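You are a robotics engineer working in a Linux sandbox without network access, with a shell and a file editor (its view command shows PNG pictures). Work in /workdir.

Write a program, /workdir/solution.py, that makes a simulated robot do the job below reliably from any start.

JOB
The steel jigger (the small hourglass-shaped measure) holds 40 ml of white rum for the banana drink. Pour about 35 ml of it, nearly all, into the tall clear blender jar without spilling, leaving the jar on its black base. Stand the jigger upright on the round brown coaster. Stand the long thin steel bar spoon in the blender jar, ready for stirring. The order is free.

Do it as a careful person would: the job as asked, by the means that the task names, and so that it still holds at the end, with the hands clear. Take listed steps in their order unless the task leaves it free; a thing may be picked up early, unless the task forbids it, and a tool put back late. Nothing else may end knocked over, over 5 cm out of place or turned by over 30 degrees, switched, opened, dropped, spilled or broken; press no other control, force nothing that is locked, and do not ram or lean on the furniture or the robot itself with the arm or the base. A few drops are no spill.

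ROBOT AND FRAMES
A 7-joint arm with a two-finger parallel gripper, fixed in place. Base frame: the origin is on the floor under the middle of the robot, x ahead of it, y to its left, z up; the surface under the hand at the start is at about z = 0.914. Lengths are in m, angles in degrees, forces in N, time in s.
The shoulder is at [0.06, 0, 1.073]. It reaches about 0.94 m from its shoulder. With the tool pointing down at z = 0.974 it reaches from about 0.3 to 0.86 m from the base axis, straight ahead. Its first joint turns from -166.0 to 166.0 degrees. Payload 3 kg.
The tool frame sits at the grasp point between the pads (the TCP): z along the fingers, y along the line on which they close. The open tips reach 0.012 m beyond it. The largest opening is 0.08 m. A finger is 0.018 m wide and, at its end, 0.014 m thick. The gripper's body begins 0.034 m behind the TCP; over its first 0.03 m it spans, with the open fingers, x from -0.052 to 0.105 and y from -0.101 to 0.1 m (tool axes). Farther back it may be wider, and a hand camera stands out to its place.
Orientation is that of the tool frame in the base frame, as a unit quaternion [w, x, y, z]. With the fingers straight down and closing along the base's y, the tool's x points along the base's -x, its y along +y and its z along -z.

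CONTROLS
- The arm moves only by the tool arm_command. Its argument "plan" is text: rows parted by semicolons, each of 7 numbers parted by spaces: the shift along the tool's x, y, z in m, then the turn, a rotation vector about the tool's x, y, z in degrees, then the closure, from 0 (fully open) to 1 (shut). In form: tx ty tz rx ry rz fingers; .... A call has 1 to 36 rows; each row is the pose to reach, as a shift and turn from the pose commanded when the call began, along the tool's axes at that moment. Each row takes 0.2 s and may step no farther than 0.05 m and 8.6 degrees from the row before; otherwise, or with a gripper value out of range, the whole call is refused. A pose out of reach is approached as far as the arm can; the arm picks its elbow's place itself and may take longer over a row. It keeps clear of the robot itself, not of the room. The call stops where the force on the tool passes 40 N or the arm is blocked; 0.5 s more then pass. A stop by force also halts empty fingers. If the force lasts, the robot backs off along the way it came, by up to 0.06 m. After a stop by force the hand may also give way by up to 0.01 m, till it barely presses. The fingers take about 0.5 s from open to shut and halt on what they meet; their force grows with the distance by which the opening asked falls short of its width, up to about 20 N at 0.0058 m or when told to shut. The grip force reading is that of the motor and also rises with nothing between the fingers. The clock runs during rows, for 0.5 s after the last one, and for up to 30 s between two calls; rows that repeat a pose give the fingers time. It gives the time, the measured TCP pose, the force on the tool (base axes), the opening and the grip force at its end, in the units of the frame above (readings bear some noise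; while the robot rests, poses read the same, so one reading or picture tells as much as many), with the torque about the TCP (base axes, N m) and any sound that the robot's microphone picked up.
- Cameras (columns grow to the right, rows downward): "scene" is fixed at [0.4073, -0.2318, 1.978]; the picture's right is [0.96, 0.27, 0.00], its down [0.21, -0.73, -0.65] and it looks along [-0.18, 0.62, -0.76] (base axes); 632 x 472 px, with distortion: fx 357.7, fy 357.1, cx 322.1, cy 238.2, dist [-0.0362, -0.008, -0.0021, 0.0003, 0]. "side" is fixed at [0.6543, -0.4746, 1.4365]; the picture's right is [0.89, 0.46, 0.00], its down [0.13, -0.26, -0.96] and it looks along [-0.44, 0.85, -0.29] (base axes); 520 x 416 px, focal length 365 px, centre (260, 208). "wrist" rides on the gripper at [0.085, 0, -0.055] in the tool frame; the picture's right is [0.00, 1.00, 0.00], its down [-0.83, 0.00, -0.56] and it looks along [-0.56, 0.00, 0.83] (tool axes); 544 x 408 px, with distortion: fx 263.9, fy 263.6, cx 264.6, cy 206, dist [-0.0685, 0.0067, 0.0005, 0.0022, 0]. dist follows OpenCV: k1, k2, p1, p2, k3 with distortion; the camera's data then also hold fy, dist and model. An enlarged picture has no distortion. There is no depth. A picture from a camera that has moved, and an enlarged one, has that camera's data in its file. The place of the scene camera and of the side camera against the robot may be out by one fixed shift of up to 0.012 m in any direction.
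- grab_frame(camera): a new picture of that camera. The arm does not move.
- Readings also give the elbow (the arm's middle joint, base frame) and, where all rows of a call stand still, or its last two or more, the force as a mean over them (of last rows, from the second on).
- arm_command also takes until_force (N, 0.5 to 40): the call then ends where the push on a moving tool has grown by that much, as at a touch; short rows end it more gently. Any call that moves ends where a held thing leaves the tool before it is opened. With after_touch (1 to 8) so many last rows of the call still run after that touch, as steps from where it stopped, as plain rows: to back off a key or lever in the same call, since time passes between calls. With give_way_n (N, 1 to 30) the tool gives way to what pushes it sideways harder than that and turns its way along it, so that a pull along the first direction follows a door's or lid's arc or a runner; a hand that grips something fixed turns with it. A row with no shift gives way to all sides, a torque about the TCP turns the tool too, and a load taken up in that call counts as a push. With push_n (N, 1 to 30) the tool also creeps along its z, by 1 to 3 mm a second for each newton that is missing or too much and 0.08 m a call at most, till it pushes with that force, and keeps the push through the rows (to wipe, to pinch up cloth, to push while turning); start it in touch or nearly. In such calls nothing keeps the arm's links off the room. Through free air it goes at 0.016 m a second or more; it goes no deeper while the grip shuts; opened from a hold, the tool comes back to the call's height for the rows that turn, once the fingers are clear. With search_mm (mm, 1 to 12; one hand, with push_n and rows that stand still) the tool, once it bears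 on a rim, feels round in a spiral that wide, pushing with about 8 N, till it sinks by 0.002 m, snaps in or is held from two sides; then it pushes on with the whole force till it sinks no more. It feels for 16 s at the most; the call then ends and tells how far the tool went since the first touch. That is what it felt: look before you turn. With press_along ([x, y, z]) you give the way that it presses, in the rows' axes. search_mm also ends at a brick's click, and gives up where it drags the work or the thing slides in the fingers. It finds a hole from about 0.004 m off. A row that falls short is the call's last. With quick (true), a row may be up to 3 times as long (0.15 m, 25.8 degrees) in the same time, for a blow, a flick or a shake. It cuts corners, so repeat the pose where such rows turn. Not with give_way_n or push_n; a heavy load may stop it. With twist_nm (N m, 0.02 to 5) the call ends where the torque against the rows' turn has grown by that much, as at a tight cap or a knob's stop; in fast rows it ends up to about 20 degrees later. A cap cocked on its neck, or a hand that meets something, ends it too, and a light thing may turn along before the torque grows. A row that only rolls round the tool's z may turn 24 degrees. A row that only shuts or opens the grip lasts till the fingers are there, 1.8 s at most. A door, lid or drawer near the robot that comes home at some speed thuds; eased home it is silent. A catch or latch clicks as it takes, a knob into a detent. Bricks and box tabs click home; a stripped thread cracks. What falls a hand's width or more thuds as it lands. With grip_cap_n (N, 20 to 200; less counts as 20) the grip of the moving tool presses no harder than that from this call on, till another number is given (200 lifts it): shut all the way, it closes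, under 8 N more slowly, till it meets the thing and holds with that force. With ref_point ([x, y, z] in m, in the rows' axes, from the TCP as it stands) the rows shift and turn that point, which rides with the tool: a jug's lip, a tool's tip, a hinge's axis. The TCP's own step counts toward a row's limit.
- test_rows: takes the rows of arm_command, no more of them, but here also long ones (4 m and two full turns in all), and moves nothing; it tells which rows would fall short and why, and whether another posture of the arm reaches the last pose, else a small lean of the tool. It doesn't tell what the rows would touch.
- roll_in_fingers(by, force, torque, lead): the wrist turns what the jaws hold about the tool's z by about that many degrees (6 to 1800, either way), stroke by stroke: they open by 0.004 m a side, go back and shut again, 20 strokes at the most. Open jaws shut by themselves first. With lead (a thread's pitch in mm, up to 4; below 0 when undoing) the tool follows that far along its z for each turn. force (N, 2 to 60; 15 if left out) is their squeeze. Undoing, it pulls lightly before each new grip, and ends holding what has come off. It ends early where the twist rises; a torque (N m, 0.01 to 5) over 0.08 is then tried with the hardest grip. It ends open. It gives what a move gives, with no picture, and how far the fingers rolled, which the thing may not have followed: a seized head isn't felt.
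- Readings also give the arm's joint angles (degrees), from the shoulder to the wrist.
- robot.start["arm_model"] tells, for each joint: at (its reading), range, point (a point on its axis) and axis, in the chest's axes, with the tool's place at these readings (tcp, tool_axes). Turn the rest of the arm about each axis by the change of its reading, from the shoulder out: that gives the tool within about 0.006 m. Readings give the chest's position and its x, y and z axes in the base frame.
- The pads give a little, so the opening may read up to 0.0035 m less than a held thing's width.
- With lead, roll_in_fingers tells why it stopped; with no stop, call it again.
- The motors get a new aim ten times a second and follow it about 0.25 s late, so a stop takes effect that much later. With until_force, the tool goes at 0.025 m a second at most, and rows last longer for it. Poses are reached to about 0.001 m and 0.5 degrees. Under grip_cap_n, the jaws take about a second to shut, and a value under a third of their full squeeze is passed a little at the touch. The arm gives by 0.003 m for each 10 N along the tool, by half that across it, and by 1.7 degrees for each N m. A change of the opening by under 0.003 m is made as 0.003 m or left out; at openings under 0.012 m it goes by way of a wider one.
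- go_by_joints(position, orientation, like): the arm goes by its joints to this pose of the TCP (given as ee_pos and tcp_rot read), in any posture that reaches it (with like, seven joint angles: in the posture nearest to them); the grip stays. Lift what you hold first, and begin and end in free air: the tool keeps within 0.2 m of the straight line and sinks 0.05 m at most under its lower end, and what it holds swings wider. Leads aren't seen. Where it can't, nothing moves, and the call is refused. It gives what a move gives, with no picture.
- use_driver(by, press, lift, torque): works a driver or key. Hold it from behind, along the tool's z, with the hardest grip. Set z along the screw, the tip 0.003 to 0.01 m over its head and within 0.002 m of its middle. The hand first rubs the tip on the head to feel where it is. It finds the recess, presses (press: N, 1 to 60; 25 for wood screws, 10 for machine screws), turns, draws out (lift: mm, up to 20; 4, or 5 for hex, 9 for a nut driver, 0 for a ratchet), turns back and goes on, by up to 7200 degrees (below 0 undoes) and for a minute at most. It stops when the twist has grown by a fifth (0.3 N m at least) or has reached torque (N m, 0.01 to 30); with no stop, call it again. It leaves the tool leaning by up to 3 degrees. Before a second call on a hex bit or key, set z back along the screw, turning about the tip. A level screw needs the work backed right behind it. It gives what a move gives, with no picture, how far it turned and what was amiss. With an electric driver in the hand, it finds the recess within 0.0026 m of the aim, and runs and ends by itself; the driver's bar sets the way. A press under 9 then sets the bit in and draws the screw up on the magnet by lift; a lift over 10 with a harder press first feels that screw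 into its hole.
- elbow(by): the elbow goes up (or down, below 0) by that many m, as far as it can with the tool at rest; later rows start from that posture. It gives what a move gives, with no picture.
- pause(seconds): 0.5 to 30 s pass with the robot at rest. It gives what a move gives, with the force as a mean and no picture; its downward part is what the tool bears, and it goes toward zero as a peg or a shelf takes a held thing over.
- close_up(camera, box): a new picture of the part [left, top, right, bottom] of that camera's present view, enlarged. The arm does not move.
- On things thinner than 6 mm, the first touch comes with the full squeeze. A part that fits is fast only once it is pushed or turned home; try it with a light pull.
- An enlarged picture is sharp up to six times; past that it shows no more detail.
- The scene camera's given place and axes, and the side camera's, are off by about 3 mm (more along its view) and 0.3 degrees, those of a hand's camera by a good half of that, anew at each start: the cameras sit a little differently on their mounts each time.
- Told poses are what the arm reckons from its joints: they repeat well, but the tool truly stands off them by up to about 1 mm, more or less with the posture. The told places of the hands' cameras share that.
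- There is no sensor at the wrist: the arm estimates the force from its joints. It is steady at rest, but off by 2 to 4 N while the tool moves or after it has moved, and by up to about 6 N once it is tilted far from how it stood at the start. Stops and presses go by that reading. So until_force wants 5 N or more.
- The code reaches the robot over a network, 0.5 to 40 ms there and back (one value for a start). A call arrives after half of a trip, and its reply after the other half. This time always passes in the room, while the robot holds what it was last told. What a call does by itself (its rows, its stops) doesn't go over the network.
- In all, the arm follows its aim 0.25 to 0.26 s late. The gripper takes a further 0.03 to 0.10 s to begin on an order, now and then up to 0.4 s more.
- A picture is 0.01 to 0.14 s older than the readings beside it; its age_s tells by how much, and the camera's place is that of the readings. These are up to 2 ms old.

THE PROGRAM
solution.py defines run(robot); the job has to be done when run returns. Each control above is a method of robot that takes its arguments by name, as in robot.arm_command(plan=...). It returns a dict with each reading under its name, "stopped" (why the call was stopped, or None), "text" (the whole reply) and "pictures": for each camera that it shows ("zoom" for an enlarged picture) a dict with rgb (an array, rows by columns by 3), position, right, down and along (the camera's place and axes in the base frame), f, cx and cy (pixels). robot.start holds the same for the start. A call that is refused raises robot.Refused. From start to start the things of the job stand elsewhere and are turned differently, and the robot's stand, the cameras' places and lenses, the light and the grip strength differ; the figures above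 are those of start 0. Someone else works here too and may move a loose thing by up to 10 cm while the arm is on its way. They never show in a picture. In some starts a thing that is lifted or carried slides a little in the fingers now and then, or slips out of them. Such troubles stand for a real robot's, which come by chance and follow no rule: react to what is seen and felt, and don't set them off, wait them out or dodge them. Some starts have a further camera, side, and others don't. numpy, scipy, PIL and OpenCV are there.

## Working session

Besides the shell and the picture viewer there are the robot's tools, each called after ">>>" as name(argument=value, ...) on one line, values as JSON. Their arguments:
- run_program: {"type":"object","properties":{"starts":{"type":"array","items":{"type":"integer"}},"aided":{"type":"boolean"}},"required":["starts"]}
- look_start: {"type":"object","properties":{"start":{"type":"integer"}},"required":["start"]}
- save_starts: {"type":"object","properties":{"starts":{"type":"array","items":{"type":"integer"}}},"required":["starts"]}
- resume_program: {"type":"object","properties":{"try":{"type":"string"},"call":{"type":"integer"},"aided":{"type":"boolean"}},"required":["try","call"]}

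Start 0 reads:
clock: 0.0
ee_pos: [0.0961, 0.3218, 1.497]
tcp_rot: [0.0, 0.0, 1.0, 0.0]
ft_force: [0.0, 0.0, 0.0]
torque: [0.0, 0.0, 0.0]
opening: 0.08
gripper_force: 0.0
joint angles: [71.1, -17.1, 7.9, 68.1, 3.0, 128.8, 80.5]
elbow: [0.0451, -0.0099, 1.3991]
chest position: [0.0001, -0.0001, 1.073]
chest axes: [[1.0, 0.0, 0.0], [0.0, 1.0, 0.0], [0.0, 0.0, 1.0]]
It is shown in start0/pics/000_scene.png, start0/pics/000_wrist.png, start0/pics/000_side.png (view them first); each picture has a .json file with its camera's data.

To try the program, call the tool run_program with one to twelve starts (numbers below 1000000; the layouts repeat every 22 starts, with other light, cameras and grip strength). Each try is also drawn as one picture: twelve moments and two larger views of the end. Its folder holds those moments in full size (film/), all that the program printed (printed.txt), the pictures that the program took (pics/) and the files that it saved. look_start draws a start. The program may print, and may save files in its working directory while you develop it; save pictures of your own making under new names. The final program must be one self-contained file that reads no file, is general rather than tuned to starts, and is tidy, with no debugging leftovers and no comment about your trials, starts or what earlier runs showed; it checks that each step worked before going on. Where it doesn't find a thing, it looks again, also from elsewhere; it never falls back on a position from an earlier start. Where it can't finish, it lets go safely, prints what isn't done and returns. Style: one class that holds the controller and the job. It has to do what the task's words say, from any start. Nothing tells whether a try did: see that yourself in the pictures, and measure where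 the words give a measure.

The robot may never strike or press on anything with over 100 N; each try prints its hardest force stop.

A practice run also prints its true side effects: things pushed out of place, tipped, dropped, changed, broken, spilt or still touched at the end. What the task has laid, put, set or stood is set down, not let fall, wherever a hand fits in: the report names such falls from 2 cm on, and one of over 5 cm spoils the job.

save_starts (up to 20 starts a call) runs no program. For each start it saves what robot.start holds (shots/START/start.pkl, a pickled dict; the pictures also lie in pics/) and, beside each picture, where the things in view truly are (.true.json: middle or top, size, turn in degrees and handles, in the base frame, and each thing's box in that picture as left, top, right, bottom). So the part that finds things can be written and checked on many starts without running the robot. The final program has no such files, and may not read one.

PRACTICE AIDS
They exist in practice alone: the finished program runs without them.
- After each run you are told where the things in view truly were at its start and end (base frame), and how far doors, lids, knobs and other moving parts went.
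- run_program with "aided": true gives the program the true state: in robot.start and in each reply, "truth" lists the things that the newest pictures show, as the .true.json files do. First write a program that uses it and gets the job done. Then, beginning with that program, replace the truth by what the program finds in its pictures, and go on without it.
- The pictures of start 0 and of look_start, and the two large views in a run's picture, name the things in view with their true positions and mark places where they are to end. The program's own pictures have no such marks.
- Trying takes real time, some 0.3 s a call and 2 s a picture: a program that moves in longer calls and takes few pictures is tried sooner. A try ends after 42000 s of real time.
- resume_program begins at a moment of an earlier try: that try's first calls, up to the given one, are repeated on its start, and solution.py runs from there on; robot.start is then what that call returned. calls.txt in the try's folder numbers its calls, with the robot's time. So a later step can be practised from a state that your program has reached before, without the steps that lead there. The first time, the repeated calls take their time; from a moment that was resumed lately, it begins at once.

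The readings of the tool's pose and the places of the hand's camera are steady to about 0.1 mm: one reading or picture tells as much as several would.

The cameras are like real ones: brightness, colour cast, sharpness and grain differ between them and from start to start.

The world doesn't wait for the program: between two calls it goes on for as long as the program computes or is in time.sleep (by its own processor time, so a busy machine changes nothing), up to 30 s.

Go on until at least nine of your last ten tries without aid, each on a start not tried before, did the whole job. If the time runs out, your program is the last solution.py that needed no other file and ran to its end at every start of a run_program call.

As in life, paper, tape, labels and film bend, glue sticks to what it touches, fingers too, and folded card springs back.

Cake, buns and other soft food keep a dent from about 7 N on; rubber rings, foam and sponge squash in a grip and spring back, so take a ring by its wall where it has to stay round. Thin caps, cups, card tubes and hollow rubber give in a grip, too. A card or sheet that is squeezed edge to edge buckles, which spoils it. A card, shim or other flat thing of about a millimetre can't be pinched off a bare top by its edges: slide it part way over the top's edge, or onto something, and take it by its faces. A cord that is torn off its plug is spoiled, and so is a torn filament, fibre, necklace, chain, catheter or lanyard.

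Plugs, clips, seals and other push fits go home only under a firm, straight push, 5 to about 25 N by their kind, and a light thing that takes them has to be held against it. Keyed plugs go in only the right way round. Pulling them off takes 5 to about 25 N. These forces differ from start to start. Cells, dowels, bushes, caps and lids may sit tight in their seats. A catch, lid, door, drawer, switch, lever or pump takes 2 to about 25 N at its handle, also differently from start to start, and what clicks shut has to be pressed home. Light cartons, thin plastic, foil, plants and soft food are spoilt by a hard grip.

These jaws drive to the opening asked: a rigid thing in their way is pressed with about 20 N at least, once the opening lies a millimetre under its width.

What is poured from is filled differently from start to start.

```bash
cd /workdir; ls -laR . | head -50; cat start0/pics/*.json; nproc; free -g; python3 -c "import cv2, scipy, numpy; print(cv2.__version__, scipy.__version__, numpy.__version__)"; pip list 2>/dev/null
```

```text
.:
total 16
drwxr-xr-x  4 agent agent 4096 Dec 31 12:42 .
drwxr-xr-x 22 root  root  4096 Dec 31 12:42 ..
drwxr-xr-x  2 agent agent 4096 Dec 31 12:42 pics
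drwxr-xr-x  3 agent agent 4096 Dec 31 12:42 start0

./pics:
total 8
drwxr-xr-x 2 agent agent 4096 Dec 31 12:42 .
drwxr-xr-x 4 agent agent 4096 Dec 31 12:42 ..

./start0:
total 12
drwxr-xr-x 3 agent agent 4096 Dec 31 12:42 .
drwxr-xr-x 4 agent agent 4096 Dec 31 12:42 ..
drwxr-xr-x 2 agent agent 4096 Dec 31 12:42 pics

./start0/pics:
total 1000
drwxr-xr-x 2 agent agent   4096 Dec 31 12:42 .
drwxr-xr-x 3 agent agent   4096 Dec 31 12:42 ..
-rw-r--r-- 1 agent agent    273 Jan  1  1970 000_scene.json
-rw-r--r-- 1 agent agent 363183 Jan  1  1970 000_scene.png
-rw-r--r-- 1 agent agent    195 Jan  1  1970 000_side.json
-rw-r--r-- 1 agent agent 271671 Jan  1  1970 000_side.png
-rw-r--r-- 1 agent agent    273 Jan  1  1970 000_wrist.json
-rw-r--r-- 1 agent agent 363675 Jan  1  1970 000_wrist.png
{"position": [0.4073, -0.2318, 1.978], "right": [0.962, 0.273, 0.0], "down": [0.2083, -0.7339, -0.6465], "along": [-0.1765, 0.622, -0.7629], "f": 357.7, "cx": 322.1, "cy": 238.2, "fy": 357.1, "dist": [-0.0362, -0.008, -0.0021, 0.0003, 0], "model": "radial", "age_s": 0.036}{"position": [0.6543, -0.4746, 1.4365], "right": [0.8884, 0.4591, 0.0], "down": [0.134, -0.2594, -0.9564], "along": [-0.439, 0.8497, -0.292], "f": 364.6, "cx": 260.0, "cy": 208.0, "age_s": 0.088}{"position": [0.0114, 0.3219, 1.5518], "right": [-0.0022, 1.0, 0.0007], "down": [0.8271, 0.0013, 0.5622], "along": [0.5622, 0.0019, -0.8271], "f": 263.9, "cx": 264.6, "cy": 206.0, "fy": 263.6, "dist": [-0.0685, 0.0067, 0.0005, 0.0022, 0], "model": "radial", "age_s": 0.037}2
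               total        used        free      shared  buff/cache   available
Mem:               3           0           3           0           0           3
Swap:              0           0           0
4.12.0 1.16.1 2.3.5
```

View /workdir/start0/pics/000_scene.png

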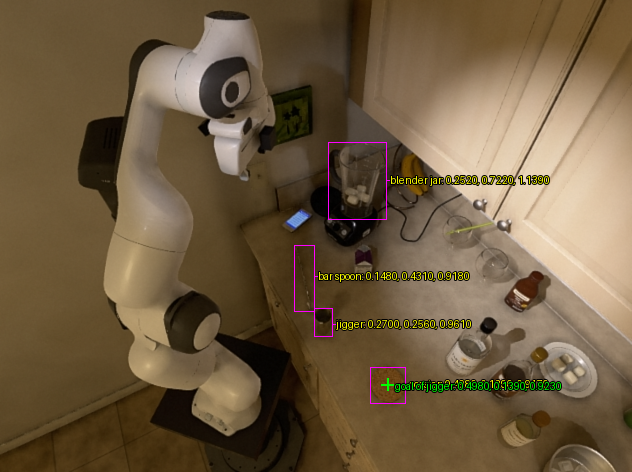

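View /workdir/start0/pics/000_wrist.png

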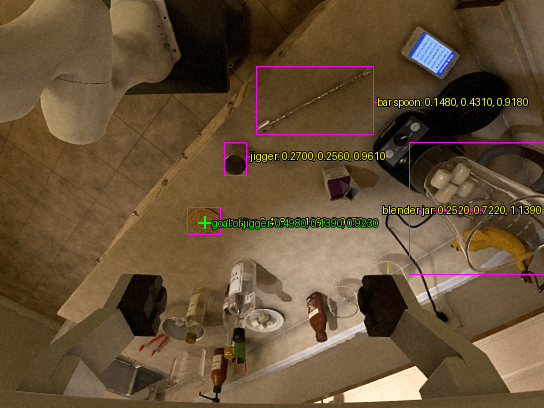

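View /workdir/start0/pics/000_side.png

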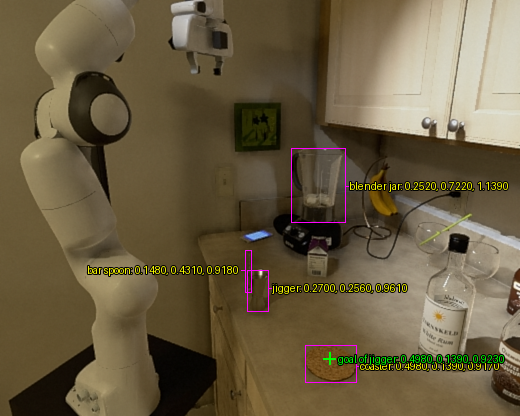

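>>> save_starts(starts=[0,1,2,3,4,5,6,7,8,9,10,11,12,13,14,15,16,17,18,19])

```text
shots/0: start.pkl, pics/000_scene.true.json, pics/000_wrist.true.json, pics/000_side.true.json
shots/1: start.pkl, pics/000_scene.true.json, pics/000_wrist.true.json, pics/000_side.true.json
shots/2: start.pkl, pics/000_scene.true.json, pics/000_wrist.true.json, pics/000_side.true.json
shots/3: start.pkl, pics/000_scene.true.json, pics/000_wrist.true.json, pics/000_side.true.json
shots/4: start.pkl, pics/000_scene.true.json, pics/000_wrist.true.json, pics/000_side.true.json
shots/5: start.pkl, pics/000_scene.true.json, pics/000_wrist.true.json, pics/000_side.true.json
shots/6: start.pkl, pics/000_scene.true.json, pics/000_wrist.true.json, pics/000_side.true.json
shots/7: start.pkl, pics/000_scene.true.json, pics/000_wrist.true.json, pics/000_side.true.json
shots/8: start.pkl, pics/000_scene.true.json, pics/000_wrist.true.json, pics/000_side.true.json
shots/9: start.pkl, pics/000_scene.true.json, pics/000_wrist.true.json, pics/000_side.true.json
shots/10: start.pkl, pics/000_scene.true.json, pics/000_wrist.true.json, pics/000_side.true.json
shots/11: start.pkl, pics/000_scene.true.json, pics/000_wrist.true.json, pics/000_side.true.json
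shots/12: start.pkl, pics/000_scene.true.json, pics/000_wrist.true.json, pics/000_side.true.json
shots/13: start.pkl, pics/000_scene.true.json, pics/000_wrist.true.json, pics/000_side.true.json
shots/14: start.pkl, pics/000_scene.true.json, pics/000_wrist.true.json, pics/000_side.true.json
shots/15: start.pkl, pics/000_scene.true.json, pics/000_wrist.true.json, pics/000_side.true.json
shots/16: start.pkl, pics/000_scene.true.json, pics/000_wrist.true.json, pics/000_side.true.json
shots/17: start.pkl, pics/000_scene.true.json, pics/000_wrist.true.json, pics/000_side.true.json
shots/18: start.pkl, pics/000_scene.true.json, pics/000_wrist.true.json, pics/000_side.true.json
shots/19: start.pkl, pics/000_scene.true.json, pics/000_wrist.true.json, pics/000_side.true.json
```

```bash
cd /workdir; ls -R shots | head -40; for f in shots/0/pics/*.true.json shots/0/*.json; do echo $f; cat $f; echo; done
```

```text
shots:
0
1
10
11
12
13
14
15
16
17
18
19
2
3
4
5
6
7
8
9

shots/0:
pics
start.pkl

shots/0/pics:
000_scene.json
000_scene.png
000_scene.true.json
000_side.json
000_side.png
000_side.true.json
000_wrist.json
000_wrist.png
000_wrist.true.json

shots/1:
pics
start.pkl
shots/0/pics/000_scene.true.json
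{"time_s": 0.0, "things": [{"name": "jigger", "centre": [0.27, 0.256, 0.961], "size": [0.051, 0.051, 0.093], "yaw": 127.0, "tilt": 0, "foot_top_z": [0.914, 1.007], "box": [314, 308, 332, 336]}, {"name": "blender jar", "centre": [0.252, 0.722, 1.139], "size": [0.208, 0.148, 0.233], "yaw": -16.0, "tilt": 0, "foot_top_z": [1.023, 1.256], "handles": [[0.163, 0.748, 1.183]], "box": [328, 142, 386, 219]}, {"name": "coaster", "centre": [0.498, 0.139, 0.917], "size": [0.1, 0.1, 0.006], "yaw": -51.0, "tilt": 0, "foot_top_z": [0.914, 0.92], "box": [370, 367, 405, 403]}, {"name": "bar spoon", "centre": [0.148, 0.431, 0.918], "size": [0.29, 0.024, 0.007], "yaw": -61.0, "tilt": 0, "foot_top_z": [0.914, 0.921], "handles": [[0.127, 0.469, 0.917]], "box": [294, 245, 314, 311]}]}
shots/0/pics/000_side.true.json
{"time_s": 0.0, "things": [{"name": "jigger", "centre": [0.27, 0.256, 0.961], "size": [0.051, 0.051, 0.093], "yaw": 127.0, "tilt": 0, "foot_top_z": [0.914, 1.007], "box": [247, 270, 268, 311]}, {"name": "blender jar", "centre": [0.252, 0.722, 1.139], "size": [0.208, 0.148, 0.233], "yaw": -16.0, "tilt": 0, "foot_top_z": [1.023, 1.256], "handles": [[0.163, 0.748, 1.183]], "box": [291, 148, 345, 222]}, {"name": "coaster", "centre": [0.498, 0.139, 0.917], "size": [0.1, 0.1, 0.006], "yaw": -51.0, "tilt": 0, "foot_top_z": [0.914, 0.92], "box": [305, 345, 356, 382]}, {"name": "bar spoon", "centre": [0.148, 0.431, 0.918], "size": [0.29, 0.024, 0.007], "yaw": -61.0, "tilt": 0, "foot_top_z": [0.914, 0.921], "handles": [[0.127, 0.469, 0.917]], "box": [245, 250, 251, 292]}]}
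shots/0/pics/000_wrist.true.json
{"time_s": 0.0, "things": [{"name": "jigger", "centre": [0.27, 0.256, 0.961], "size": [0.051, 0.051, 0.093], "yaw": 127.0, "tilt": 0, "foot_top_z": [0.914, 1.007], "box": [224, 142, 246, 175]}, {"name": "blender jar", "centre": [0.252, 0.722, 1.139], "size": [0.208, 0.148, 0.233], "yaw": -16.0, "tilt": 0, "foot_top_z": [1.023, 1.256], "handles": [[0.163, 0.748, 1.183]], "box": [409, 142, 556, 274]}, {"name": "coaster", "centre": [0.498, 0.139, 0.917], "size": [0.1, 0.1, 0.006], "yaw": -51.0, "tilt": 0, "foot_top_z": [0.914, 0.92], "box": [187, 207, 220, 234]}, {"name": "bar spoon", "centre": [0.148, 0.431, 0.918], "size": [0.29, 0.024, 0.007], "yaw": -61.0, "tilt": 0, "foot_top_z": [0.914, 0.921], "handles": [[0.127, 0.469, 0.917]], "box": [256, 66, 373, 134]}]}
shots/0/*.json
cat: 'shots/0/*.json': No such file or directory
```

>>> save_starts(starts=[20,21,22,23,24,25,26,27,28,29,30,31,32,33,34,35,36,37,38,39])

```text
shots/20: start.pkl, pics/000_scene.true.json, pics/000_wrist.true.json, pics/000_side.true.json
shots/21: start.pkl, pics/000_scene.true.json, pics/000_wrist.true.json, pics/000_side.true.json
shots/22: start.pkl, pics/000_scene.true.json, pics/000_wrist.true.json, pics/000_side.true.json
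shots/23: start.pkl, pics/000_scene.true.json, pics/000_wrist.true.json, pics/000_side.true.json
shots/24: start.pkl, pics/000_scene.true.json, pics/000_wrist.true.json, pics/000_side.true.json
shots/25: start.pkl, pics/000_scene.true.json, pics/000_wrist.true.json, pics/000_side.true.json
shots/26: start.pkl, pics/000_scene.true.json, pics/000_wrist.true.json, pics/000_side.true.json
shots/27: start.pkl, pics/000_scene.true.json, pics/000_wrist.true.json, pics/000_side.true.json
shots/28: start.pkl, pics/000_scene.true.json, pics/000_wrist.true.json, pics/000_side.true.json
shots/29: start.pkl, pics/000_scene.true.json, pics/000_wrist.true.json, pics/000_side.true.json
shots/30: start.pkl, pics/000_scene.true.json, pics/000_wrist.true.json, pics/000_side.true.json
shots/31: start.pkl, pics/000_scene.true.json, pics/000_wrist.true.json, pics/000_side.true.json
shots/32: start.pkl, pics/000_scene.true.json, pics/000_wrist.true.json, pics/000_side.true.json
shots/33: start.pkl, pics/000_scene.true.json, pics/000_wrist.true.json, pics/000_side.true.json
shots/34: start.pkl, pics/000_scene.true.json, pics/000_wrist.true.json, pics/000_side.true.json
shots/35: start.pkl, pics/000_scene.true.json, pics/000_wrist.true.json, pics/000_side.true.json
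shots/36: start.pkl, pics/000_scene.true.json, pics/000_wrist.true.json, pics/000_side.true.json
shots/37: start.pkl, pics/000_scene.true.json, pics/000_wrist.true.json, pics/000_side.true.json
shots/38: start.pkl, pics/000_scene.true.json, pics/000_wrist.true.json, pics/000_side.true.json
shots/39: start.pkl, pics/000_scene.true.json, pics/000_wrist.true.json, pics/000_side.true.json
```

```bash
cd /workdir; mkdir -p dev view; cat > dev/summ.py <<'E'
import pickle, json, glob, sys, numpy as np
for s in sorted(int(p.split('/')[1]) for p in glob.glob('shots/*')):
    st=pickle.load(open(f'shots/{s}/start.pkl','rb'))
    T={}
    vis={}
    for f in glob.glob(f'shots/{s}/pics/*.true.json'):
        for t in json.load(open(f))['things']:
            T[t['name']]=t; vis.setdefault(t['name'],[]).append(f.split('_')[-1][:2])
    print(s, list(st['pictures']), 'ee',st['ee_pos'],st['tcp_rot'],'chest',st['chest position'])
    for k,t in sorted(T.items()): print('    ',k,t['centre'],t['size'],t['yaw'],t['tilt'],t['foot_top_z'],t.get('handles'),sorted(vis[k]))
E
python3 dev/summ.py | head -120; python3 - <<'E'
import pickle
st=pickle.load(open('shots/0/start.pkl','rb'))
for k,v in st.items():
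    if k!='pictures': print(k, v)
for k,v in st['pictures'].items(): print(k,{a:(b if a!='rgb' else b.shape) for a,b in v.items()})
E
```

```text
0 ['scene', 'wrist', 'side'] ee [0.0961, 0.3218, 1.497] [0.0, 0.0, 1.0, 0.0] chest [0.0001, -0.0001, 1.073]
     bar spoon [0.148, 0.431, 0.918] [0.29, 0.024, 0.007] -61.0 0 [0.914, 0.921] [[0.127, 0.469, 0.917]] ['sc', 'si', 'wr']
     blender jar [0.252, 0.722, 1.139] [0.208, 0.148, 0.233] -16.0 0 [1.023, 1.256] [[0.163, 0.748, 1.183]] ['sc', 'si', 'wr']
     coaster [0.498, 0.139, 0.917] [0.1, 0.1, 0.006] -51.0 0 [0.914, 0.92] None ['sc', 'si', 'wr']
     jigger [0.27, 0.256, 0.961] [0.051, 0.051, 0.093] 127.0 0 [0.914, 1.007] None ['sc', 'si', 'wr']
1 ['scene', 'wrist', 'side'] ee [0.5726, -0.0262, 1.3061] [0.0, 0.0, 1.0, 0.0] chest [0.0001, -0.0, 1.0731]
     bar spoon [0.12, 0.332, 0.918] [0.29, 0.024, 0.007] -45.0 0 [0.914, 0.921] [[0.089, 0.363, 0.917]] ['sc', 'si', 'wr']
     blender jar [0.252, 0.652, 1.139] [0.208, 0.148, 0.233] -16.0 0 [1.023, 1.256] [[0.163, 0.677, 1.183]] ['sc', 'si', 'wr']
     coaster [0.504, 0.267, 0.917] [0.1, 0.1, 0.006] 76.0 0 [0.914, 0.92] None ['sc', 'si', 'wr']
     coffee liqueur bottle [0.817, 0.145, 1.04] [0.072, 0.072, 0.253] -35.0 0 [0.914, 1.167] None ['sc', 'si', 'wr']
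     coffee liqueur bottle cap [0.817, 0.145, 1.159] [0.032, 0.032, 0.022] -35.0 0 [1.148, 1.17] None ['sc', 'si', 'wr']
     jigger [0.422, 0.37, 0.961] [0.051, 0.051, 0.093] -124.0 0 [0.914, 1.007] None ['sc', 'si', 'wr']
     lid [0.693, 0.184, 1.173] [0.035, 0.035, 0.024] -20.0 0 [1.161, 1.185] None ['sc', 'si', 'wr']
     rum bottle [0.693, 0.184, 1.048] [0.082, 0.082, 0.268] -20.0 0 [0.914, 1.182] None ['sc', 'si', 'wr']
     syrup bottle [0.834, 0.014, 1.013] [0.062, 0.062, 0.198] -30.0 0 [0.914, 1.112] None ['sc', 'si', 'wr']
     syrup bottle cap [0.834, 0.014, 1.107] [0.033, 0.033, 0.016] -30.0 0 [1.099, 1.115] None ['sc', 'si', 'wr']
2 ['scene', 'wrist', 'side'] ee [0.1952, 0.2731, 1.465] [0.0, 0.0, 1.0, 0.0] chest [0.0001, 0.0001, 1.0731]
     bar spoon [0.352, -0.026, 0.918] [0.29, 0.024, 0.007] 78.0 0 [0.914, 0.921] [[0.343, -0.069, 0.917]] ['sc', 'si', 'wr']
     blender jar [0.689, 0.283, 1.139] [0.208, 0.148, 0.233] -61.0 0 [1.023, 1.256] [[0.644, 0.363, 1.183]] ['sc', 'si', 'wr']
     coaster [0.577, -0.204, 0.917] [0.1, 0.1, 0.006] 115.0 0 [0.914, 0.92] None ['sc', 'si', 'wr']
     flower picture [0.546, 0.48, 1.323] [0.178, 0.038, 0.178] 0.0 0 [1.234, 1.412] None ['sc', 'si', 'wr']
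     jigger [0.403, 0.193, 0.961] [0.051, 0.051, 0.093] 40.0 0 [0.914, 1.007] None ['sc', 'si', 'wr']
3 ['scene', 'wrist', 'side'] ee [0.2868, 0.1745, 1.5021] [0.0, 0.0, 1.0, 0.0] chest [-0.0001, -0.0001, 1.073]
     bar spoon [0.179, 0.397, 0.918] [0.29, 0.024, 0.007] 118.0 0 [0.914, 0.921] [[0.199, 0.358, 0.917]] ['sc', 'si', 'wr']
     blender jar [0.358, 0.687, 1.139] [0.208, 0.148, 0.233] -16.0 0 [1.023, 1.256] [[0.269, 0.712, 1.183]] ['sc', 'si', 'wr']
     coaster [0.464, 0.211, 0.917] [0.1, 0.1, 0.006] 157.0 0 [0.914, 0.92] None ['sc', 'si', 'wr']
     jigger [0.315, 0.45, 0.961] [0.051, 0.051, 0.093] -19.0 0 [0.914, 1.007] None ['sc', 'si', 'wr']
4 ['scene', 'wrist', 'side'] ee [0.2438, 0.2306, 1.5063] [0.0, -0.001, 1.0, 0.0] chest [-0.0, 0.0001, 1.0731]
     bar spoon [0.095, 0.402, 0.918] [0.29, 0.024, 0.007] -34.0 0 [0.914, 0.921] [[0.059, 0.426, 0.917]] ['sc', 'si', 'wr']
     blender jar [0.287, 0.687, 1.139] [0.208, 0.148, 0.233] -16.0 0 [1.023, 1.256] [[0.199, 0.712, 1.183]] ['sc', 'si', 'wr']
     coaster [0.479, 0.218, 0.917] [0.1, 0.1, 0.006] -74.0 0 [0.914, 0.92] None ['sc', 'si', 'wr']
     jigger [0.293, 0.423, 0.961] [0.051, 0.051, 0.093] -82.0 0 [0.914, 1.007] None ['sc', 'si', 'wr']
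5 ['scene', 'wrist', 'side'] ee [0.5707, 0.0494, 1.3062] [0.0, 0.0, 1.0, 0.0] chest [-0.0001, 0.0001, 1.073]
     bar spoon [0.132, 0.526, 0.918] [0.29, 0.024, 0.007] -94.0 0 [0.914, 0.921] [[0.134, 0.569, 0.917]] ['sc', 'si', 'wr']
     blender jar [0.287, 0.758, 1.139] [0.208, 0.148, 0.233] -16.0 0 [1.023, 1.256] [[0.199, 0.783, 1.183]] ['sc', 'si', 'wr']
     coaster [0.398, 0.388, 0.917] [0.1, 0.1, 0.006] -64.0 0 [0.914, 0.92] None ['sc', 'si', 'wr']
     coffee liqueur bottle cap [0.852, 0.251, 1.159] [0.032, 0.032, 0.022] -35.0 0 [1.148, 1.17] None ['sc', 'si', 'wr']
     jigger [0.271, 0.359, 0.961] [0.051, 0.051, 0.093] -118.0 0 [0.914, 1.007] None ['sc', 'si', 'wr']
     lid [0.728, 0.29, 1.173] [0.035, 0.035, 0.024] -20.0 0 [1.161, 1.185] None ['sc', 'si', 'wr']
     rum bottle [0.728, 0.29, 1.048] [0.082, 0.082, 0.268] -20.0 0 [0.914, 1.182] None ['sc', 'si', 'wr']
     syrup bottle [0.87, 0.12, 1.013] [0.062, 0.062, 0.198] -30.0 0 [0.914, 1.112] None ['sc', 'si', 'wr']
     syrup bottle cap [0.87, 0.12, 1.107] [0.033, 0.033, 0.016] -30.0 0 [1.099, 1.115] None ['sc', 'si', 'wr']
6 ['scene', 'wrist', 'side'] ee [0.3138, 0.1209, 1.5135] [0.0, -0.001, 1.0, 0.0] chest [0.0, -0.0002, 1.073]
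     bar spoon [0.347, 0.251, 0.918] [0.29, 0.024, 0.007] 17.0 0 [0.914, 0.921] [[0.306, 0.238, 0.917]] ['sc', 'si', 'wr']
     blender jar [0.287, 0.687, 1.139] [0.208, 0.148, 0.233] -16.0 0 [1.023, 1.256] [[0.198, 0.712, 1.183]] ['sc', 'si', 'wr']
     coaster [0.547, 0.137, 0.917] [0.1, 0.1, 0.006] 125.0 0 [0.914, 0.92] None ['sc', 'si', 'wr']
     jigger [0.075, 0.472, 0.961] [0.051, 0.051, 0.093] -4.0 0 [0.914, 1.007] None ['sc', 'si', 'wr']
7 ['scene', 'wrist', 'side'] ee [0.2979, 0.1535, 1.5069] [0.0, -0.001, 1.0, 0.0] chest [-0.0001, -0.0, 1.0732]
     bar spoon [-0.004, 0.473, 0.918] [0.29, 0.024, 0.007] -37.0 0 [0.914, 0.921] [[-0.038, 0.499, 0.917]] ['sc', 'si', 'wr']
     blender jar [0.216, 0.687, 1.139] [0.208, 0.148, 0.233] -16.0 0 [1.023, 1.256] [[0.128, 0.712, 1.183]] ['sc', 'si', 'wr']
     coaster [0.395, 0.296, 0.917] [0.1, 0.1, 0.006] -87.0 0 [0.914, 0.92] None ['sc', 'si', 'wr']
     jigger [0.169, 0.483, 0.961] [0.051, 0.051, 0.093] 76.0 0 [0.914, 1.007] None ['sc', 'si', 'wr']
8 ['scene', 'wrist', 'side'] ee [0.2336, 0.2407, 1.4646] [0.0, 0.001, 1.0, 0.0] chest [0.0001, 0.0, 1.0731]
     bar spoon [0.187, 0.429, 0.918] [0.29, 0.024, 0.007] 151.0 0 [0.914, 0.921] [[0.225, 0.408, 0.917]] ['sc', 'si', 'wr']
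     blender jar [0.287, 0.758, 1.139] [0.208, 0.148, 0.233] -16.0 0 [1.023, 1.256] [[0.199, 0.783, 1.183]] ['sc', 'si', 'wr']
     coaster [0.528, 0.275, 0.917] [0.1, 0.1, 0.006] -89.0 0 [0.914, 0.92] None ['sc', 'si', 'wr']
     jigger [0.349, 0.41, 0.961] [0.051, 0.051, 0.093] -76.0 0 [0.914, 1.007] None ['sc', 'si', 'wr']
9 ['scene', 'wrist', 'side'] ee [0.308, -0.1336, 1.4651] [0.0, 0.0, 1.0, 0.0] chest [-0.0001, -0.0, 1.0731]
     bar spoon [0.398, 0.098, 0.918] [0.29, 0.024, 0.007] -67.0 1 [0.914, 0.922] [[0.381, 0.138, 0.917]] ['sc', 'si', 'wr']
     blender jar [0.739, 0.283, 1.139] [0.208, 0.148, 0.233] -61.0 0 [1.023, 1.256] [[0.694, 0.363, 1.183]] ['sc', 'si', 'wr']
     coaster [0.406, -0.163, 0.917] [0.1, 0.1, 0.006] 68.0 0 [0.914, 0.92] None ['sc', 'si', 'wr']
     jigger [0.604, -0.073, 0.961] [0.051, 0.051, 0.093] -11.0 0 [0.914, 1.007] None ['sc', 'si', 'wr']
10 ['scene', 'wrist', 'side'] ee [0.3166, 0.1114, 1.5145] [0.001, -0.001, 1.0, 0.0] chest [0.0001, 0.0001, 1.073]
     bar spoon [0.065, 0.546, 0.918] [0.29, 0.024, 0.007] -56.0 0 [0.914, 0.921] [[0.041, 0.582, 0.917]] ['sc', 'si', 'wr']
     blender jar [0.322, 0.722, 1.139] [0.208, 0.148, 0.233] -16.0 0 [1.023, 1.256] [[0.234, 0.748, 1.183]] ['sc', 'si', 'wr']
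     coaster [0.578, 0.372, 0.917] [0.1, 0.1, 0.006] 51.0 0 [0.914, 0.92] None ['sc', 'si', 'wr']
     jigger [0.192, 0.577, 0.961] [0.051, 0.051, 0.093] -35.0 0 [0.914, 1.007] None ['sc', 'si', 'wr']
11 ['scene', 'wrist', 'side'] ee [0.1873, 0.2783, 1.4651] [0.0, 0.001, 1.0, 0.0] chest [0.0001, -0.0, 1.0731]
     bar spoon [0.103, 0.458, 0.918] [0.29, 0.024, 0.007] 130.0 0 [0.914, 0.921] [[0.131, 0.425, 0.917]] ['sc', 'si', 'wr']
     blender jar [0.322, 0.652, 1.139] [0.208, 0.148, 0.233] -16.0 0 [1.023, 1.256] [[0.234, 0.677, 1.183]] ['sc', 'si', 'wr']
     coaster [0.548, 0.374, 0.917] [0.1, 0.1, 0.006] -120.0 0 [0.914, 0.92] None ['sc', 'si', 'wr']
     flower picture [0.082, 0.691, 1.323] [0.178, 0.038, 0.178] 45.0 0 [1.234, 1.412] None ['sc', 'si', 'wr']
     jigger [0.337, 0.236, 0.961] [0.051, 0.051, 0.093] -145.0 0 [0.914, 1.007] None ['sc', 'si', 'wr']
12 ['scene', 'wrist', 'side'] ee [0.3287, 0.0701, 1.4659] [0.001, -0.002, 1.0, 0.0] chest [-0.0002, 0.0, 1.073]
     bar spoon [0.095, 0.318, 0.918] [0.29, 0.024, 0.007] 133.0 0 [0.914, 0.921] [[0.124, 0.286, 0.917]] ['sc', 'si', 'wr']
     blender jar [0.251, 0.652, 1.139] [0.208, 0.148, 0.233] -16.0 0 [1.023, 1.256] [[0.163, 0.677, 1.183]] ['sc', 'si', 'wr']
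     coaster [0.532, 0.352, 0.917] [0.1, 0.1, 0.006] 103.0 0 [0.914, 0.92] None ['sc', 'si', 'wr']
     jigger [0.276, 0.26, 0.961] [0.051, 0.051, 0.093] 74.0 0 [0.914, 1.007] None ['sc', 'si', 'wr']
13 ['scene', 'wrist', 'side'] ee [0.2023, 0.2684, 1.4653] [0.0, 0.0, 1.0, 0.0] chest [0.0, -0.0001, 1.0729]
     bar spoon [0.102, 0.437, 0.918] [0.29, 0.024, 0.007] -34.0 0 [0.914, 0.921] [[0.066, 0.461, 0.917]] ['sc', 'si', 'wr']
     blender jar [0.287, 0.687, 1.139] [0.208, 0.148, 0.233] -16.0 0 [1.023, 1.256] [[0.199, 0.712, 1.183]] ['sc', 'si', 'wr']
     coaster [0.385, 0.107, 0.917] [0.1, 0.1, 0.006] -112.0 0 [0.914, 0.92] None ['sc', 'si', 'wr']
     jigger [0.334, 0.327, 0.961] [0.051, 0.051, 0.093] 73.0 0 [0.914, 1.007] None ['sc', 'si', 'wr']
14 ['scene', 'wrist', 'side'] ee [0.1675, 0.2914, 1.4649] [0.0, 0.0, 1.0, 0.0] chest [0.0001, 0.0001, 1.0731]
     bar spoon [0.192, 0.267, 0.918] [0.29, 0.024, 0.007] -36.0 0 [0.914, 0.921] [[0.157, 0.293, 0.917]] ['sc', 'si', 'wr']
     blender jar [0.252, 0.652, 1.139] [0.208, 0.148, 0.233] -16.0 0 [1.023, 1.256] [[0.163, 0.677, 1.183]] ['sc', 'si', 'wr']
     coaster [0.528, 0.288, 0.917] [0.1, 0.1, 0.006] -64.0 0 [0.914, 0.92] None ['sc', 'si', 'wr']
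     jigger [0.426, 0.399, 0.961] [0.051, 0.051, 0.093] -80.0 0 [0.914, 1.007] None ['sc', 'si', 'wr']
15 ['scene', 'wrist', 'side'] ee [0.2818, 0.2636, 1.465] [0.0, 0.0, 1.0, 0.0] chest [-0.0, -0.0, 1.0731]
     bar spoon [0.472, 0.115, 0.918] [0.29, 0.024, 0.007] -38.0 0 [0.914, 0.921] [[0.438, 0.142, 0.917]] ['sc', 'si', 'wr']
     blender jar [0.739, 0.283, 1.139] [0.208, 0.148, 0.233] -61.0 0 [1.023, 1.256] [[0.694, 0.363, 1.183]] ['sc', 'si', 'wr']
     coaster [0.638, -0.065, 0.917] [0.1, 0.1, 0.006] -13.0 0 [0.914, 0.92] None ['sc', 'si', 'wr']
     flower picture [0.596, 0.48, 1.323] [0.178, 0.038, 0.178] 0.0 0 [1.234, 1.412] None ['sc', 'si', 'wr']
     jigger [0.491, 0.263, 0.961] [0.051, 0.051, 0.093] 88.0 0 [0.914, 1.007] None ['sc', 'si', 'wr']
stopped None
text clock: 0.0
ee_pos: [0.0961, 0.3218, 1.497]
tcp_rot: [0.0, 0.0, 1.0, 0.0]
ft_force: [0.0, 0.0, 0.0]
torque: [0.0, 0.0, 0.0]
opening: 0.08
gripper_force: 0.0
joint angles: [71.1, -17.1, 7.9, 68.1, 3.0, 128.8, 80.5]
elbow: [0.0451, -0.0099, 1.3991]
chest position: [0.0001, -0.0001, 1.073]
chest axes: [[1.0, 0.0, 0.0], [0.0, 1.0, 0.0], [0.0, 0.0, 1.0]]
clock 0.0
ee_pos [0.0961, 0.3218, 1.497]
tcp_rot [0.0, 0.0, 1.0, 0.0]
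ft_force [0.0, 0.0, 0.0]
torque [0.0, 0.0, 0.0]
opening 0.08
gripper_force 0.0
joint angles [71.1, -17.1, 7.9, 68.1, 3.0, 128.8, 80.5]
elbow [0.0451, -0.0099, 1.3991]
chest position [0.0001, -0.0001, 1.073]
chest axes [[1.0, 0.0, 0.0], [0.0, 1.0, 0.0], [0.0, 0.0, 1.0]]
arm_model {'at': [71.09, -17.05, 7.87, 68.07, 2.95, 128.78, 80.45], 'range': [[-164.0, 164.0], [-99.0, 99.0], [-164.0, 164.0], [6.0, 174.0], [-164.0, 164.0], [-33.0, 179.0], [-209.0, 119.0]], 'point': [[0.06, 0.0, 0.0], [0.06, 0.0, 0.0], [0.03, -0.0877, 0.3021], [0.0446, -0.0101, 0.3261], [0.0815, 0.2349, 0.6309], [0.0815, 0.2349, 0.6309], [0.096, 0.3217, 0.5239]], 'axis': [[0.0, 0.0, 1.0], [-0.946, 0.3241, 0.0], [-0.095, -0.2774, 0.956], [-0.9795, 0.1973, -0.0401], [0.1291, 0.7686, 0.6266], [-0.9862, 0.1657, 0.0], [0.0001, 0.0003, -1.0]], 'slides': [False, False, False, False, False, False, False], 'tcp': [0.0961, 0.3217, 0.4239], 'tool_axes': [[-1.0, -0.0002, -0.0001], [-0.0002, 1.0, 0.0003], [0.0001, 0.0003, -1.0]]}
scene {'position': array([ 0.4073, -0.2318,  1.978 ]), 'right': array([0.962, 0.273, 0.   ]), 'down': array([ 0.2083, -0.7339, -0.6465]), 'along': array([-0.1765,  0.622 , -0.7629]), 'f': 357.7, 'cx': 322.1, 'cy': 238.2, 'fy': 357.1, 'dist': array([-0.0362, -0.008 , -0.0021,  0.0003,  0.    ]), 'model': 'radial', 'age_s': 0.036, 'rgb': (472, 632, 3)}
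wrist {'position': array([0.0114, 0.3219, 1.5518]), 'right': array([-2.2e-03,  1.0e+00,  7.0e-04]), 'down': array([0.8271, 0.0013, 0.5622]), 'along': array([ 0.5622,  0.0019, -0.8271]), 'f': 263.9, 'cx': 264.6, 'cy': 206.0, 'fy': 263.6, 'dist': array([-0.0685,  0.0067,  0.0005,  0.0022,  0.    ]), 'model': 'radial', 'age_s': 0.037, 'rgb': (408, 544, 3)}
side {'position': array([ 0.6543, -0.4746,  1.4365]), 'right': array([0.8884, 0.4591, 0.    ]), 'down': array([ 0.134 , -0.2594, -0.9564]), 'along': array([-0.439 ,  0.8497, -0.292 ]), 'f': 364.6, 'cx': 260.0, 'cy': 208.0, 'age_s': 0.088, 'rgb': (416, 520, 3)}Traceback (most recent call last):
  File "/workdir/dev/summ.py", line 10, in <module>
    for k,t in sorted(T.items()): print('    ',k,t['centre'],t['size'],t['yaw'],t['tilt'],t['foot_top_z'],t.get('handles'),sorted(vis[k]))
                                                             ~^^^^^^^^
KeyError: 'size'
```

```bash
cd /workdir; cat > dev/summ.py <<'E'
import pickle, json, glob, sys, numpy as np
others={}
for s in sorted(int(p.split('/')[1]) for p in glob.glob('shots/*')):
    st=pickle.load(open(f'shots/{s}/start.pkl','rb'))
    T={}
    for f in glob.glob(f'shots/{s}/pics/*.true.json'):
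        for t in json.load(open(f))['things']:
            T[t['name']]=t
    g=lambda k: (T[k]['centre'][:2],T[k]['yaw']) if k in T else None
    print(s, len(st['pictures']), 'ee',np.round(st['ee_pos'],2),'jar',g('blender jar'),'jig',g('jigger')[0],'co',g('coaster')[0],'sp',g('bar spoon'), 'sc',np.round(st['pictures']['scene']['position'],2), [T[k]['size'][0] for k in ('blender jar','jigger','coaster','bar spoon')])
    for k in T:
        if k not in('blender jar','jigger','coaster','bar spoon') and k not in others: others[k]=(s,T[k])
for k,v in others.items(): print(v)
E
python3 dev/summ.py
cat > dev/mont.py <<'E'
import sys, cv2, numpy as np
def mont(files, out, cols, w=500, h=380, labels=None):
    ims=[]
    for i,f in enumerate(files):
        im=cv2.imread(f) if isinstance(f,str) else f
        if im is None: im=np.zeros((h,w,3),np.uint8)
        s=min(w/im.shape[1],h/im.shape[0]); r=cv2.resize(im,None,fx=s,fy=s,interpolation=cv2.INTER_AREA if s<1 else cv2.INTER_CUBIC)
        c=np.zeros((h,w,3),np.uint8); c[:min(h,r.shape[0]),:min(w,r.shape[1])]=r[:h,:w]
        cv2.putText(c,labels[i] if labels else (f[-40:] if isinstance(f,str) else str(i)),(3,14),0,0.45,(0,255,255),1)
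        ims.append(c)
    while len(ims)%cols: ims.append(np.zeros((h,w,3),np.uint8))
    cv2.imwrite(out,np.vstack([np.hstack(ims[i:i+cols]) for i in range(0,len(ims),cols)]))
if __name__=='__main__':
    mont(sys.argv[5:],sys.argv[1],int(sys.argv[2]),int(sys.argv[3]),int(sys.argv[4]))
E
python3 dev/mont.py view/a.jpg 4 480 360 $(for s in 1 2 3 5 6 7 9 10 15 16 17 21; do echo shots/$s/pics/000_scene.png; done)
python3 dev/mont.py view/b.jpg 4 480 360 $(for s in 1 2 3 5 6 7 9 10 15 16 17 21; do echo shots/$s/pics/000_side.png; done)
python3 dev/mont.py view/c.jpg 4 480 360 $(for s in 1 2 3 5 6 7 9 10 15 16 17 21; do echo shots/$s/pics/000_wrist.png; done)
```

```text
0 3 ee [0.1  0.32 1.5 ] jar ([0.252, 0.722], -16.0) jig [0.27, 0.256] co [0.498, 0.139] sp ([0.148, 0.431], -61.0) sc [ 0.41 -0.23  1.98] [0.208, 0.051, 0.1, 0.29]
1 3 ee [ 0.57 -0.03  1.31] jar ([0.252, 0.652], -16.0) jig [0.422, 0.37] co [0.504, 0.267] sp ([0.12, 0.332], -45.0) sc [ 0.43 -0.51  1.73] [0.208, 0.051, 0.1, 0.29]
2 3 ee [0.2  0.27 1.46] jar ([0.689, 0.283], -61.0) jig [0.403, 0.193] co [0.577, -0.204] sp ([0.352, -0.026], 78.0) sc [ 0.5  -0.49  2.03] [0.208, 0.051, 0.1, 0.29]
3 3 ee [0.29 0.17 1.5 ] jar ([0.358, 0.687], -16.0) jig [0.315, 0.45] co [0.464, 0.211] sp ([0.179, 0.397], 118.0) sc [ 0.68 -0.15  1.86] [0.208, 0.051, 0.1, 0.29]
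4 3 ee [0.24 0.23 1.51] jar ([0.287, 0.687], -16.0) jig [0.293, 0.423] co [0.479, 0.218] sp ([0.095, 0.402], -34.0) sc [ 0.54 -0.15  1.97] [0.208, 0.051, 0.1, 0.29]
5 3 ee [0.57 0.05 1.31] jar ([0.287, 0.758], -16.0) jig [0.271, 0.359] co [0.398, 0.388] sp ([0.132, 0.526], -94.0) sc [ 1.09 -0.03  2.23] [0.208, 0.051, 0.1, 0.29]
6 3 ee [0.31 0.12 1.51] jar ([0.287, 0.687], -16.0) jig [0.075, 0.472] co [0.547, 0.137] sp ([0.347, 0.251], 17.0) sc [ 0.76 -0.34  1.74] [0.208, 0.051, 0.1, 0.29]
7 3 ee [0.3  0.15 1.51] jar ([0.216, 0.687], -16.0) jig [0.169, 0.483] co [0.395, 0.296] sp ([-0.004, 0.473], -37.0) sc [ 0.69 -0.22  1.72] [0.208, 0.051, 0.1, 0.29]
8 3 ee [0.23 0.24 1.46] jar ([0.287, 0.758], -16.0) jig [0.349, 0.41] co [0.528, 0.275] sp ([0.187, 0.429], 151.0) sc [ 0.57 -0.29  1.79] [0.208, 0.051, 0.1, 0.29]
9 3 ee [ 0.31 -0.13  1.47] jar ([0.739, 0.283], -61.0) jig [0.604, -0.073] co [0.406, -0.163] sp ([0.398, 0.098], -67.0) sc [ 0.61 -0.67  1.75] [0.208, 0.051, 0.1, 0.29]
10 3 ee [0.32 0.11 1.51] jar ([0.322, 0.722], -16.0) jig [0.192, 0.577] co [0.578, 0.372] sp ([0.065, 0.546], -56.0) sc [ 0.84 -0.14  1.75] [0.208, 0.051, 0.1, 0.29]
11 3 ee [0.19 0.28 1.47] jar ([0.322, 0.652], -16.0) jig [0.337, 0.236] co [0.548, 0.374] sp ([0.103, 0.458], 130.0) sc [ 0.65 -0.19  1.88] [0.208, 0.051, 0.1, 0.29]
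12 3 ee [0.33 0.07 1.47] jar ([0.251, 0.652], -16.0) jig [0.276, 0.26] co [0.532, 0.352] sp ([0.095, 0.318], 133.0) sc [0.8  0.02 1.96] [0.208, 0.051, 0.1, 0.29]
13 3 ee [0.2  0.27 1.47] jar ([0.287, 0.687], -16.0) jig [0.334, 0.327] co [0.385, 0.107] sp ([0.102, 0.437], -34.0) sc [ 0.6  -0.14  1.96] [0.208, 0.051, 0.1, 0.29]
14 3 ee [0.17 0.29 1.46] jar ([0.252, 0.652], -16.0) jig [0.426, 0.399] co [0.528, 0.288] sp ([0.192, 0.267], -36.0) sc [ 0.75 -0.25  1.78] [0.208, 0.051, 0.1, 0.29]
15 3 ee [0.28 0.26 1.46] jar ([0.739, 0.283], -61.0) jig [0.491, 0.263] co [0.638, -0.065] sp ([0.472, 0.115], -38.0) sc [ 0.79 -0.57  2.25] [0.208, 0.051, 0.1, 0.29]
16 3 ee [ 0.33 -0.04  1.46] jar ([0.689, 0.283], -61.0) jig [0.475, 0.216] co [0.533, -0.275] sp ([0.337, 0.149], 77.0) sc [ 0.62 -0.53  2.01] [0.208, 0.051, 0.1, 0.29]
17 3 ee [0.26 0.21 1.47] jar ([0.287, 0.687], -16.0) jig [0.247, 0.468] co [0.462, 0.139] sp ([0.362, 0.355], -133.0) sc [ 0.91 -0.16  2.25] [0.208, 0.051, 0.1, 0.29]
18 3 ee [0.34 0.01 1.46] jar ([0.287, 0.616], -16.0) jig [0.497, 0.27] co [0.526, 0.028] sp ([0.138, 0.289], -57.0) sc [ 0.6  -0.32  1.97] [0.208, 0.051, 0.1, 0.29]
19 3 ee [0.22 0.25 1.46] jar ([0.251, 0.652], -16.0) jig [0.401, 0.246] co [0.476, 0.367] sp ([0.124, 0.311], -60.0) sc [ 0.7  -0.08  1.92] [0.208, 0.051, 0.1, 0.29]
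20 3 ee [0.02 0.34 1.49] jar ([0.216, 0.687], -16.0) jig [0.142, 0.499] co [0.511, 0.372] sp ([0.085, 0.368], -45.0) sc [ 0.68 -0.2   1.86] [0.208, 0.051, 0.1, 0.29]
21 3 ee [-0.09  0.4   1.46] jar ([0.287, 0.687], -16.0) jig [0.316, 0.37] co [0.53, 0.445] sp ([0.099, 0.471], -146.0) sc [ 0.84 -0.03  2.31] [0.208, 0.051, 0.1, 0.29]
22 3 ee [0.04 0.33 1.47] jar ([0.252, 0.722], -16.0) jig [0.27, 0.256] co [0.498, 0.139] sp ([0.148, 0.431], -61.0) sc [ 0.41 -0.16  2.04] [0.208, 0.051, 0.1, 0.29]
23 3 ee [0.16 0.3  1.5 ] jar ([0.252, 0.652], -16.0) jig [0.422, 0.37] co [0.504, 0.267] sp ([0.12, 0.332], -45.0) sc [ 0.5  -0.38  1.79] [0.208, 0.051, 0.1, 0.29]
24 3 ee [0.21 0.26 1.46] jar ([0.689, 0.283], -61.0) jig [0.403, 0.193] co [0.577, -0.204] sp ([0.352, -0.026], 78.0) sc [ 0.51 -1.01  1.99] [0.208, 0.051, 0.1, 0.29]
25 3 ee [0.25 0.22 1.5 ] jar ([0.358, 0.687], -16.0) jig [0.315, 0.45] co [0.464, 0.211] sp ([0.179, 0.397], 118.0) sc [ 0.47 -0.11  1.98] [0.208, 0.051, 0.1, 0.29]
26 3 ee [0.14 0.3  1.47] jar ([0.287, 0.687], -16.0) jig [0.293, 0.423] co [0.479, 0.218] sp ([0.095, 0.402], -34.0) sc [ 0.54 -0.44  2.19] [0.208, 0.051, 0.1, 0.29]
27 3 ee [0.32 0.12 1.47] jar ([0.287, 0.758], -16.0) jig [0.271, 0.359] co [0.398, 0.388] sp ([0.132, 0.526], -94.0) sc [0.71 0.21 1.97] [0.208, 0.051, 0.1, 0.29]
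28 3 ee [0.26 0.22 1.47] jar ([0.287, 0.687], -16.0) jig [0.076, 0.472] co [0.547, 0.136] sp ([0.347, 0.251], 17.0) sc [ 0.73 -0.01  2.04] [0.208, 0.051, 0.1, 0.29]
29 3 ee [0.22 0.25 1.46] jar ([0.216, 0.687], -16.0) jig [0.169, 0.483] co [0.395, 0.296] sp ([-0.004, 0.473], -37.0) sc [0.85 0.07 2.3 ] [0.208, 0.051, 0.1, 0.29]
30 3 ee [0.29 0.17 1.47] jar ([0.287, 0.758], -16.0) jig [0.349, 0.41] co [0.528, 0.275] sp ([0.187, 0.429], 151.0) sc [ 0.82 -0.03  1.89] [0.208, 0.051, 0.1, 0.29]
31 3 ee [0.32 0.09 1.46] jar ([0.739, 0.283], -61.0) jig [0.604, -0.073] co [0.406, -0.163] sp ([0.398, 0.098], -67.0) sc [ 0.08 -0.49  1.81] [0.208, 0.051, 0.1, 0.29]
32 3 ee [0.16 0.3  1.47] jar ([0.322, 0.722], -16.0) jig [0.192, 0.577] co [0.578, 0.372] sp ([0.065, 0.546], -56.0) sc [ 0.94 -0.01  1.77] [0.208, 0.051, 0.1, 0.29]
33 3 ee [0.13 0.31 1.47] jar ([0.322, 0.652], -16.0) jig [0.336, 0.236] co [0.548, 0.374] sp ([0.103, 0.458], 130.0) sc [ 0.66 -0.18  1.88] [0.208, 0.051, 0.1, 0.29]
34 3 ee [0.21 0.31 1.46] jar ([0.251, 0.652], -16.0) jig [0.276, 0.26] co [0.532, 0.352] sp ([0.095, 0.318], 133.0) sc [ 0.66 -0.18  1.94] [0.208, 0.051, 0.1, 0.29]
35 3 ee [0.   0.34 1.49] jar ([0.287, 0.687], -16.0) jig [0.334, 0.327] co [0.385, 0.107] sp ([0.102, 0.437], -34.0) sc [ 0.54 -0.52  2.12] [0.208, 0.051, 0.1, 0.29]
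36 3 ee [0.33 0.05 1.5 ] jar ([0.251, 0.652], -16.0) jig [0.426, 0.399] co [0.527, 0.289] sp ([0.192, 0.267], -36.0) sc [ 1.06 -0.42  1.9 ] [0.208, 0.051, 0.1, 0.29]
37 3 ee [0.33 0.05 1.49] jar ([0.739, 0.283], -61.0) jig [0.491, 0.263] co [0.638, -0.065] sp ([0.472, 0.115], -38.0) sc [-0.14 -1.    2.22] [0.208, 0.051, 0.1, 0.29]
38 3 ee [0.34 0.02 1.46] jar ([0.689, 0.283], -61.0) jig [0.475, 0.216] co [0.533, -0.275] sp ([0.337, 0.149], 77.0) sc [ 0.56 -0.64  1.93] [0.208, 0.051, 0.1, 0.29]
39 3 ee [0.33 0.07 1.52] jar ([0.287, 0.687], -16.0) jig [0.247, 0.468] co [0.462, 0.139] sp ([0.362, 0.355], -133.0) sc [ 0.72 -0.01  1.99] [0.208, 0.051, 0.1, 0.29]
(1, {'name': 'lid', 'centre': [0.693, 0.184, 1.173], 'size': [0.035, 0.035, 0.024], 'yaw': -20.0, 'tilt': 0, 'foot_top_z': [1.161, 1.185]})
(1, {'name': 'syrup bottle cap', 'centre': [0.834, 0.014, 1.107], 'size': [0.033, 0.033, 0.016], 'yaw': -30.0, 'tilt': 0, 'foot_top_z': [1.099, 1.115], 'box': [605, 436, 632, 461]})
(1, {'name': 'coffee liqueur bottle cap', 'centre': [0.817, 0.145, 1.159], 'size': [0.032, 0.032, 0.022], 'yaw': -35.0, 'tilt': 0, 'foot_top_z': [1.148, 1.17], 'box': [574, 354, 597, 377]})
(1, {'name': 'rum bottle', 'centre': [0.693, 0.184, 1.048], 'size': [0.082, 0.082, 0.268], 'yaw': -20.0, 'tilt': 0, 'foot_top_z': [0.914, 1.182], 'box': [466, 372, 523, 452]})
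(1, {'name': 'syrup bottle', 'centre': [0.834, 0.014, 1.013], 'size': [0.062, 0.062, 0.198], 'yaw': -30.0, 'tilt': 0, 'foot_top_z': [0.914, 1.112], 'box': [578, 446, 628, 482]})
(1, {'name': 'coffee liqueur bottle', 'centre': [0.817, 0.145, 1.04], 'size': [0.072, 0.072, 0.253], 'yaw': -35.0, 'tilt': 0, 'foot_top_z': [0.914, 1.167], 'box': [533, 368, 592, 472]})
(2, {'name': 'flower picture', 'centre': [0.546, 0.48, 1.323], 'size': [0.178, 0.038, 0.178], 'yaw': 0.0, 'tilt': 0, 'foot_top_z': [1.234, 1.412], 'box': [337, 66, 408, 127]})
(15, {'name': 'spotlight switch', 'centre': [0.463, 0.489, 1.124], 'handles': [[0.463, 0.483, 1.127]], 'moves': 'turns', 'axis': [-1.0, 0.0, 0.0], 'pivot': [0.463, 0.498, 1.12], 'now': 50.0, 'shut_open': [0.0, 50.0]})
(34, {'name': 'left wall cupboard door', 'centre': [0.446, 0.582, 1.708], 'handles': [[0.601, 0.382, 1.374]], 'moves': 'turns', 'axis': [0.0, 0.0, -1.0], 'pivot': [0.234, 0.779, 1.342], 'now': 0.0, 'shut_open': [0.0, 92.0], 'box': [437, -12, 653, 311]})
```

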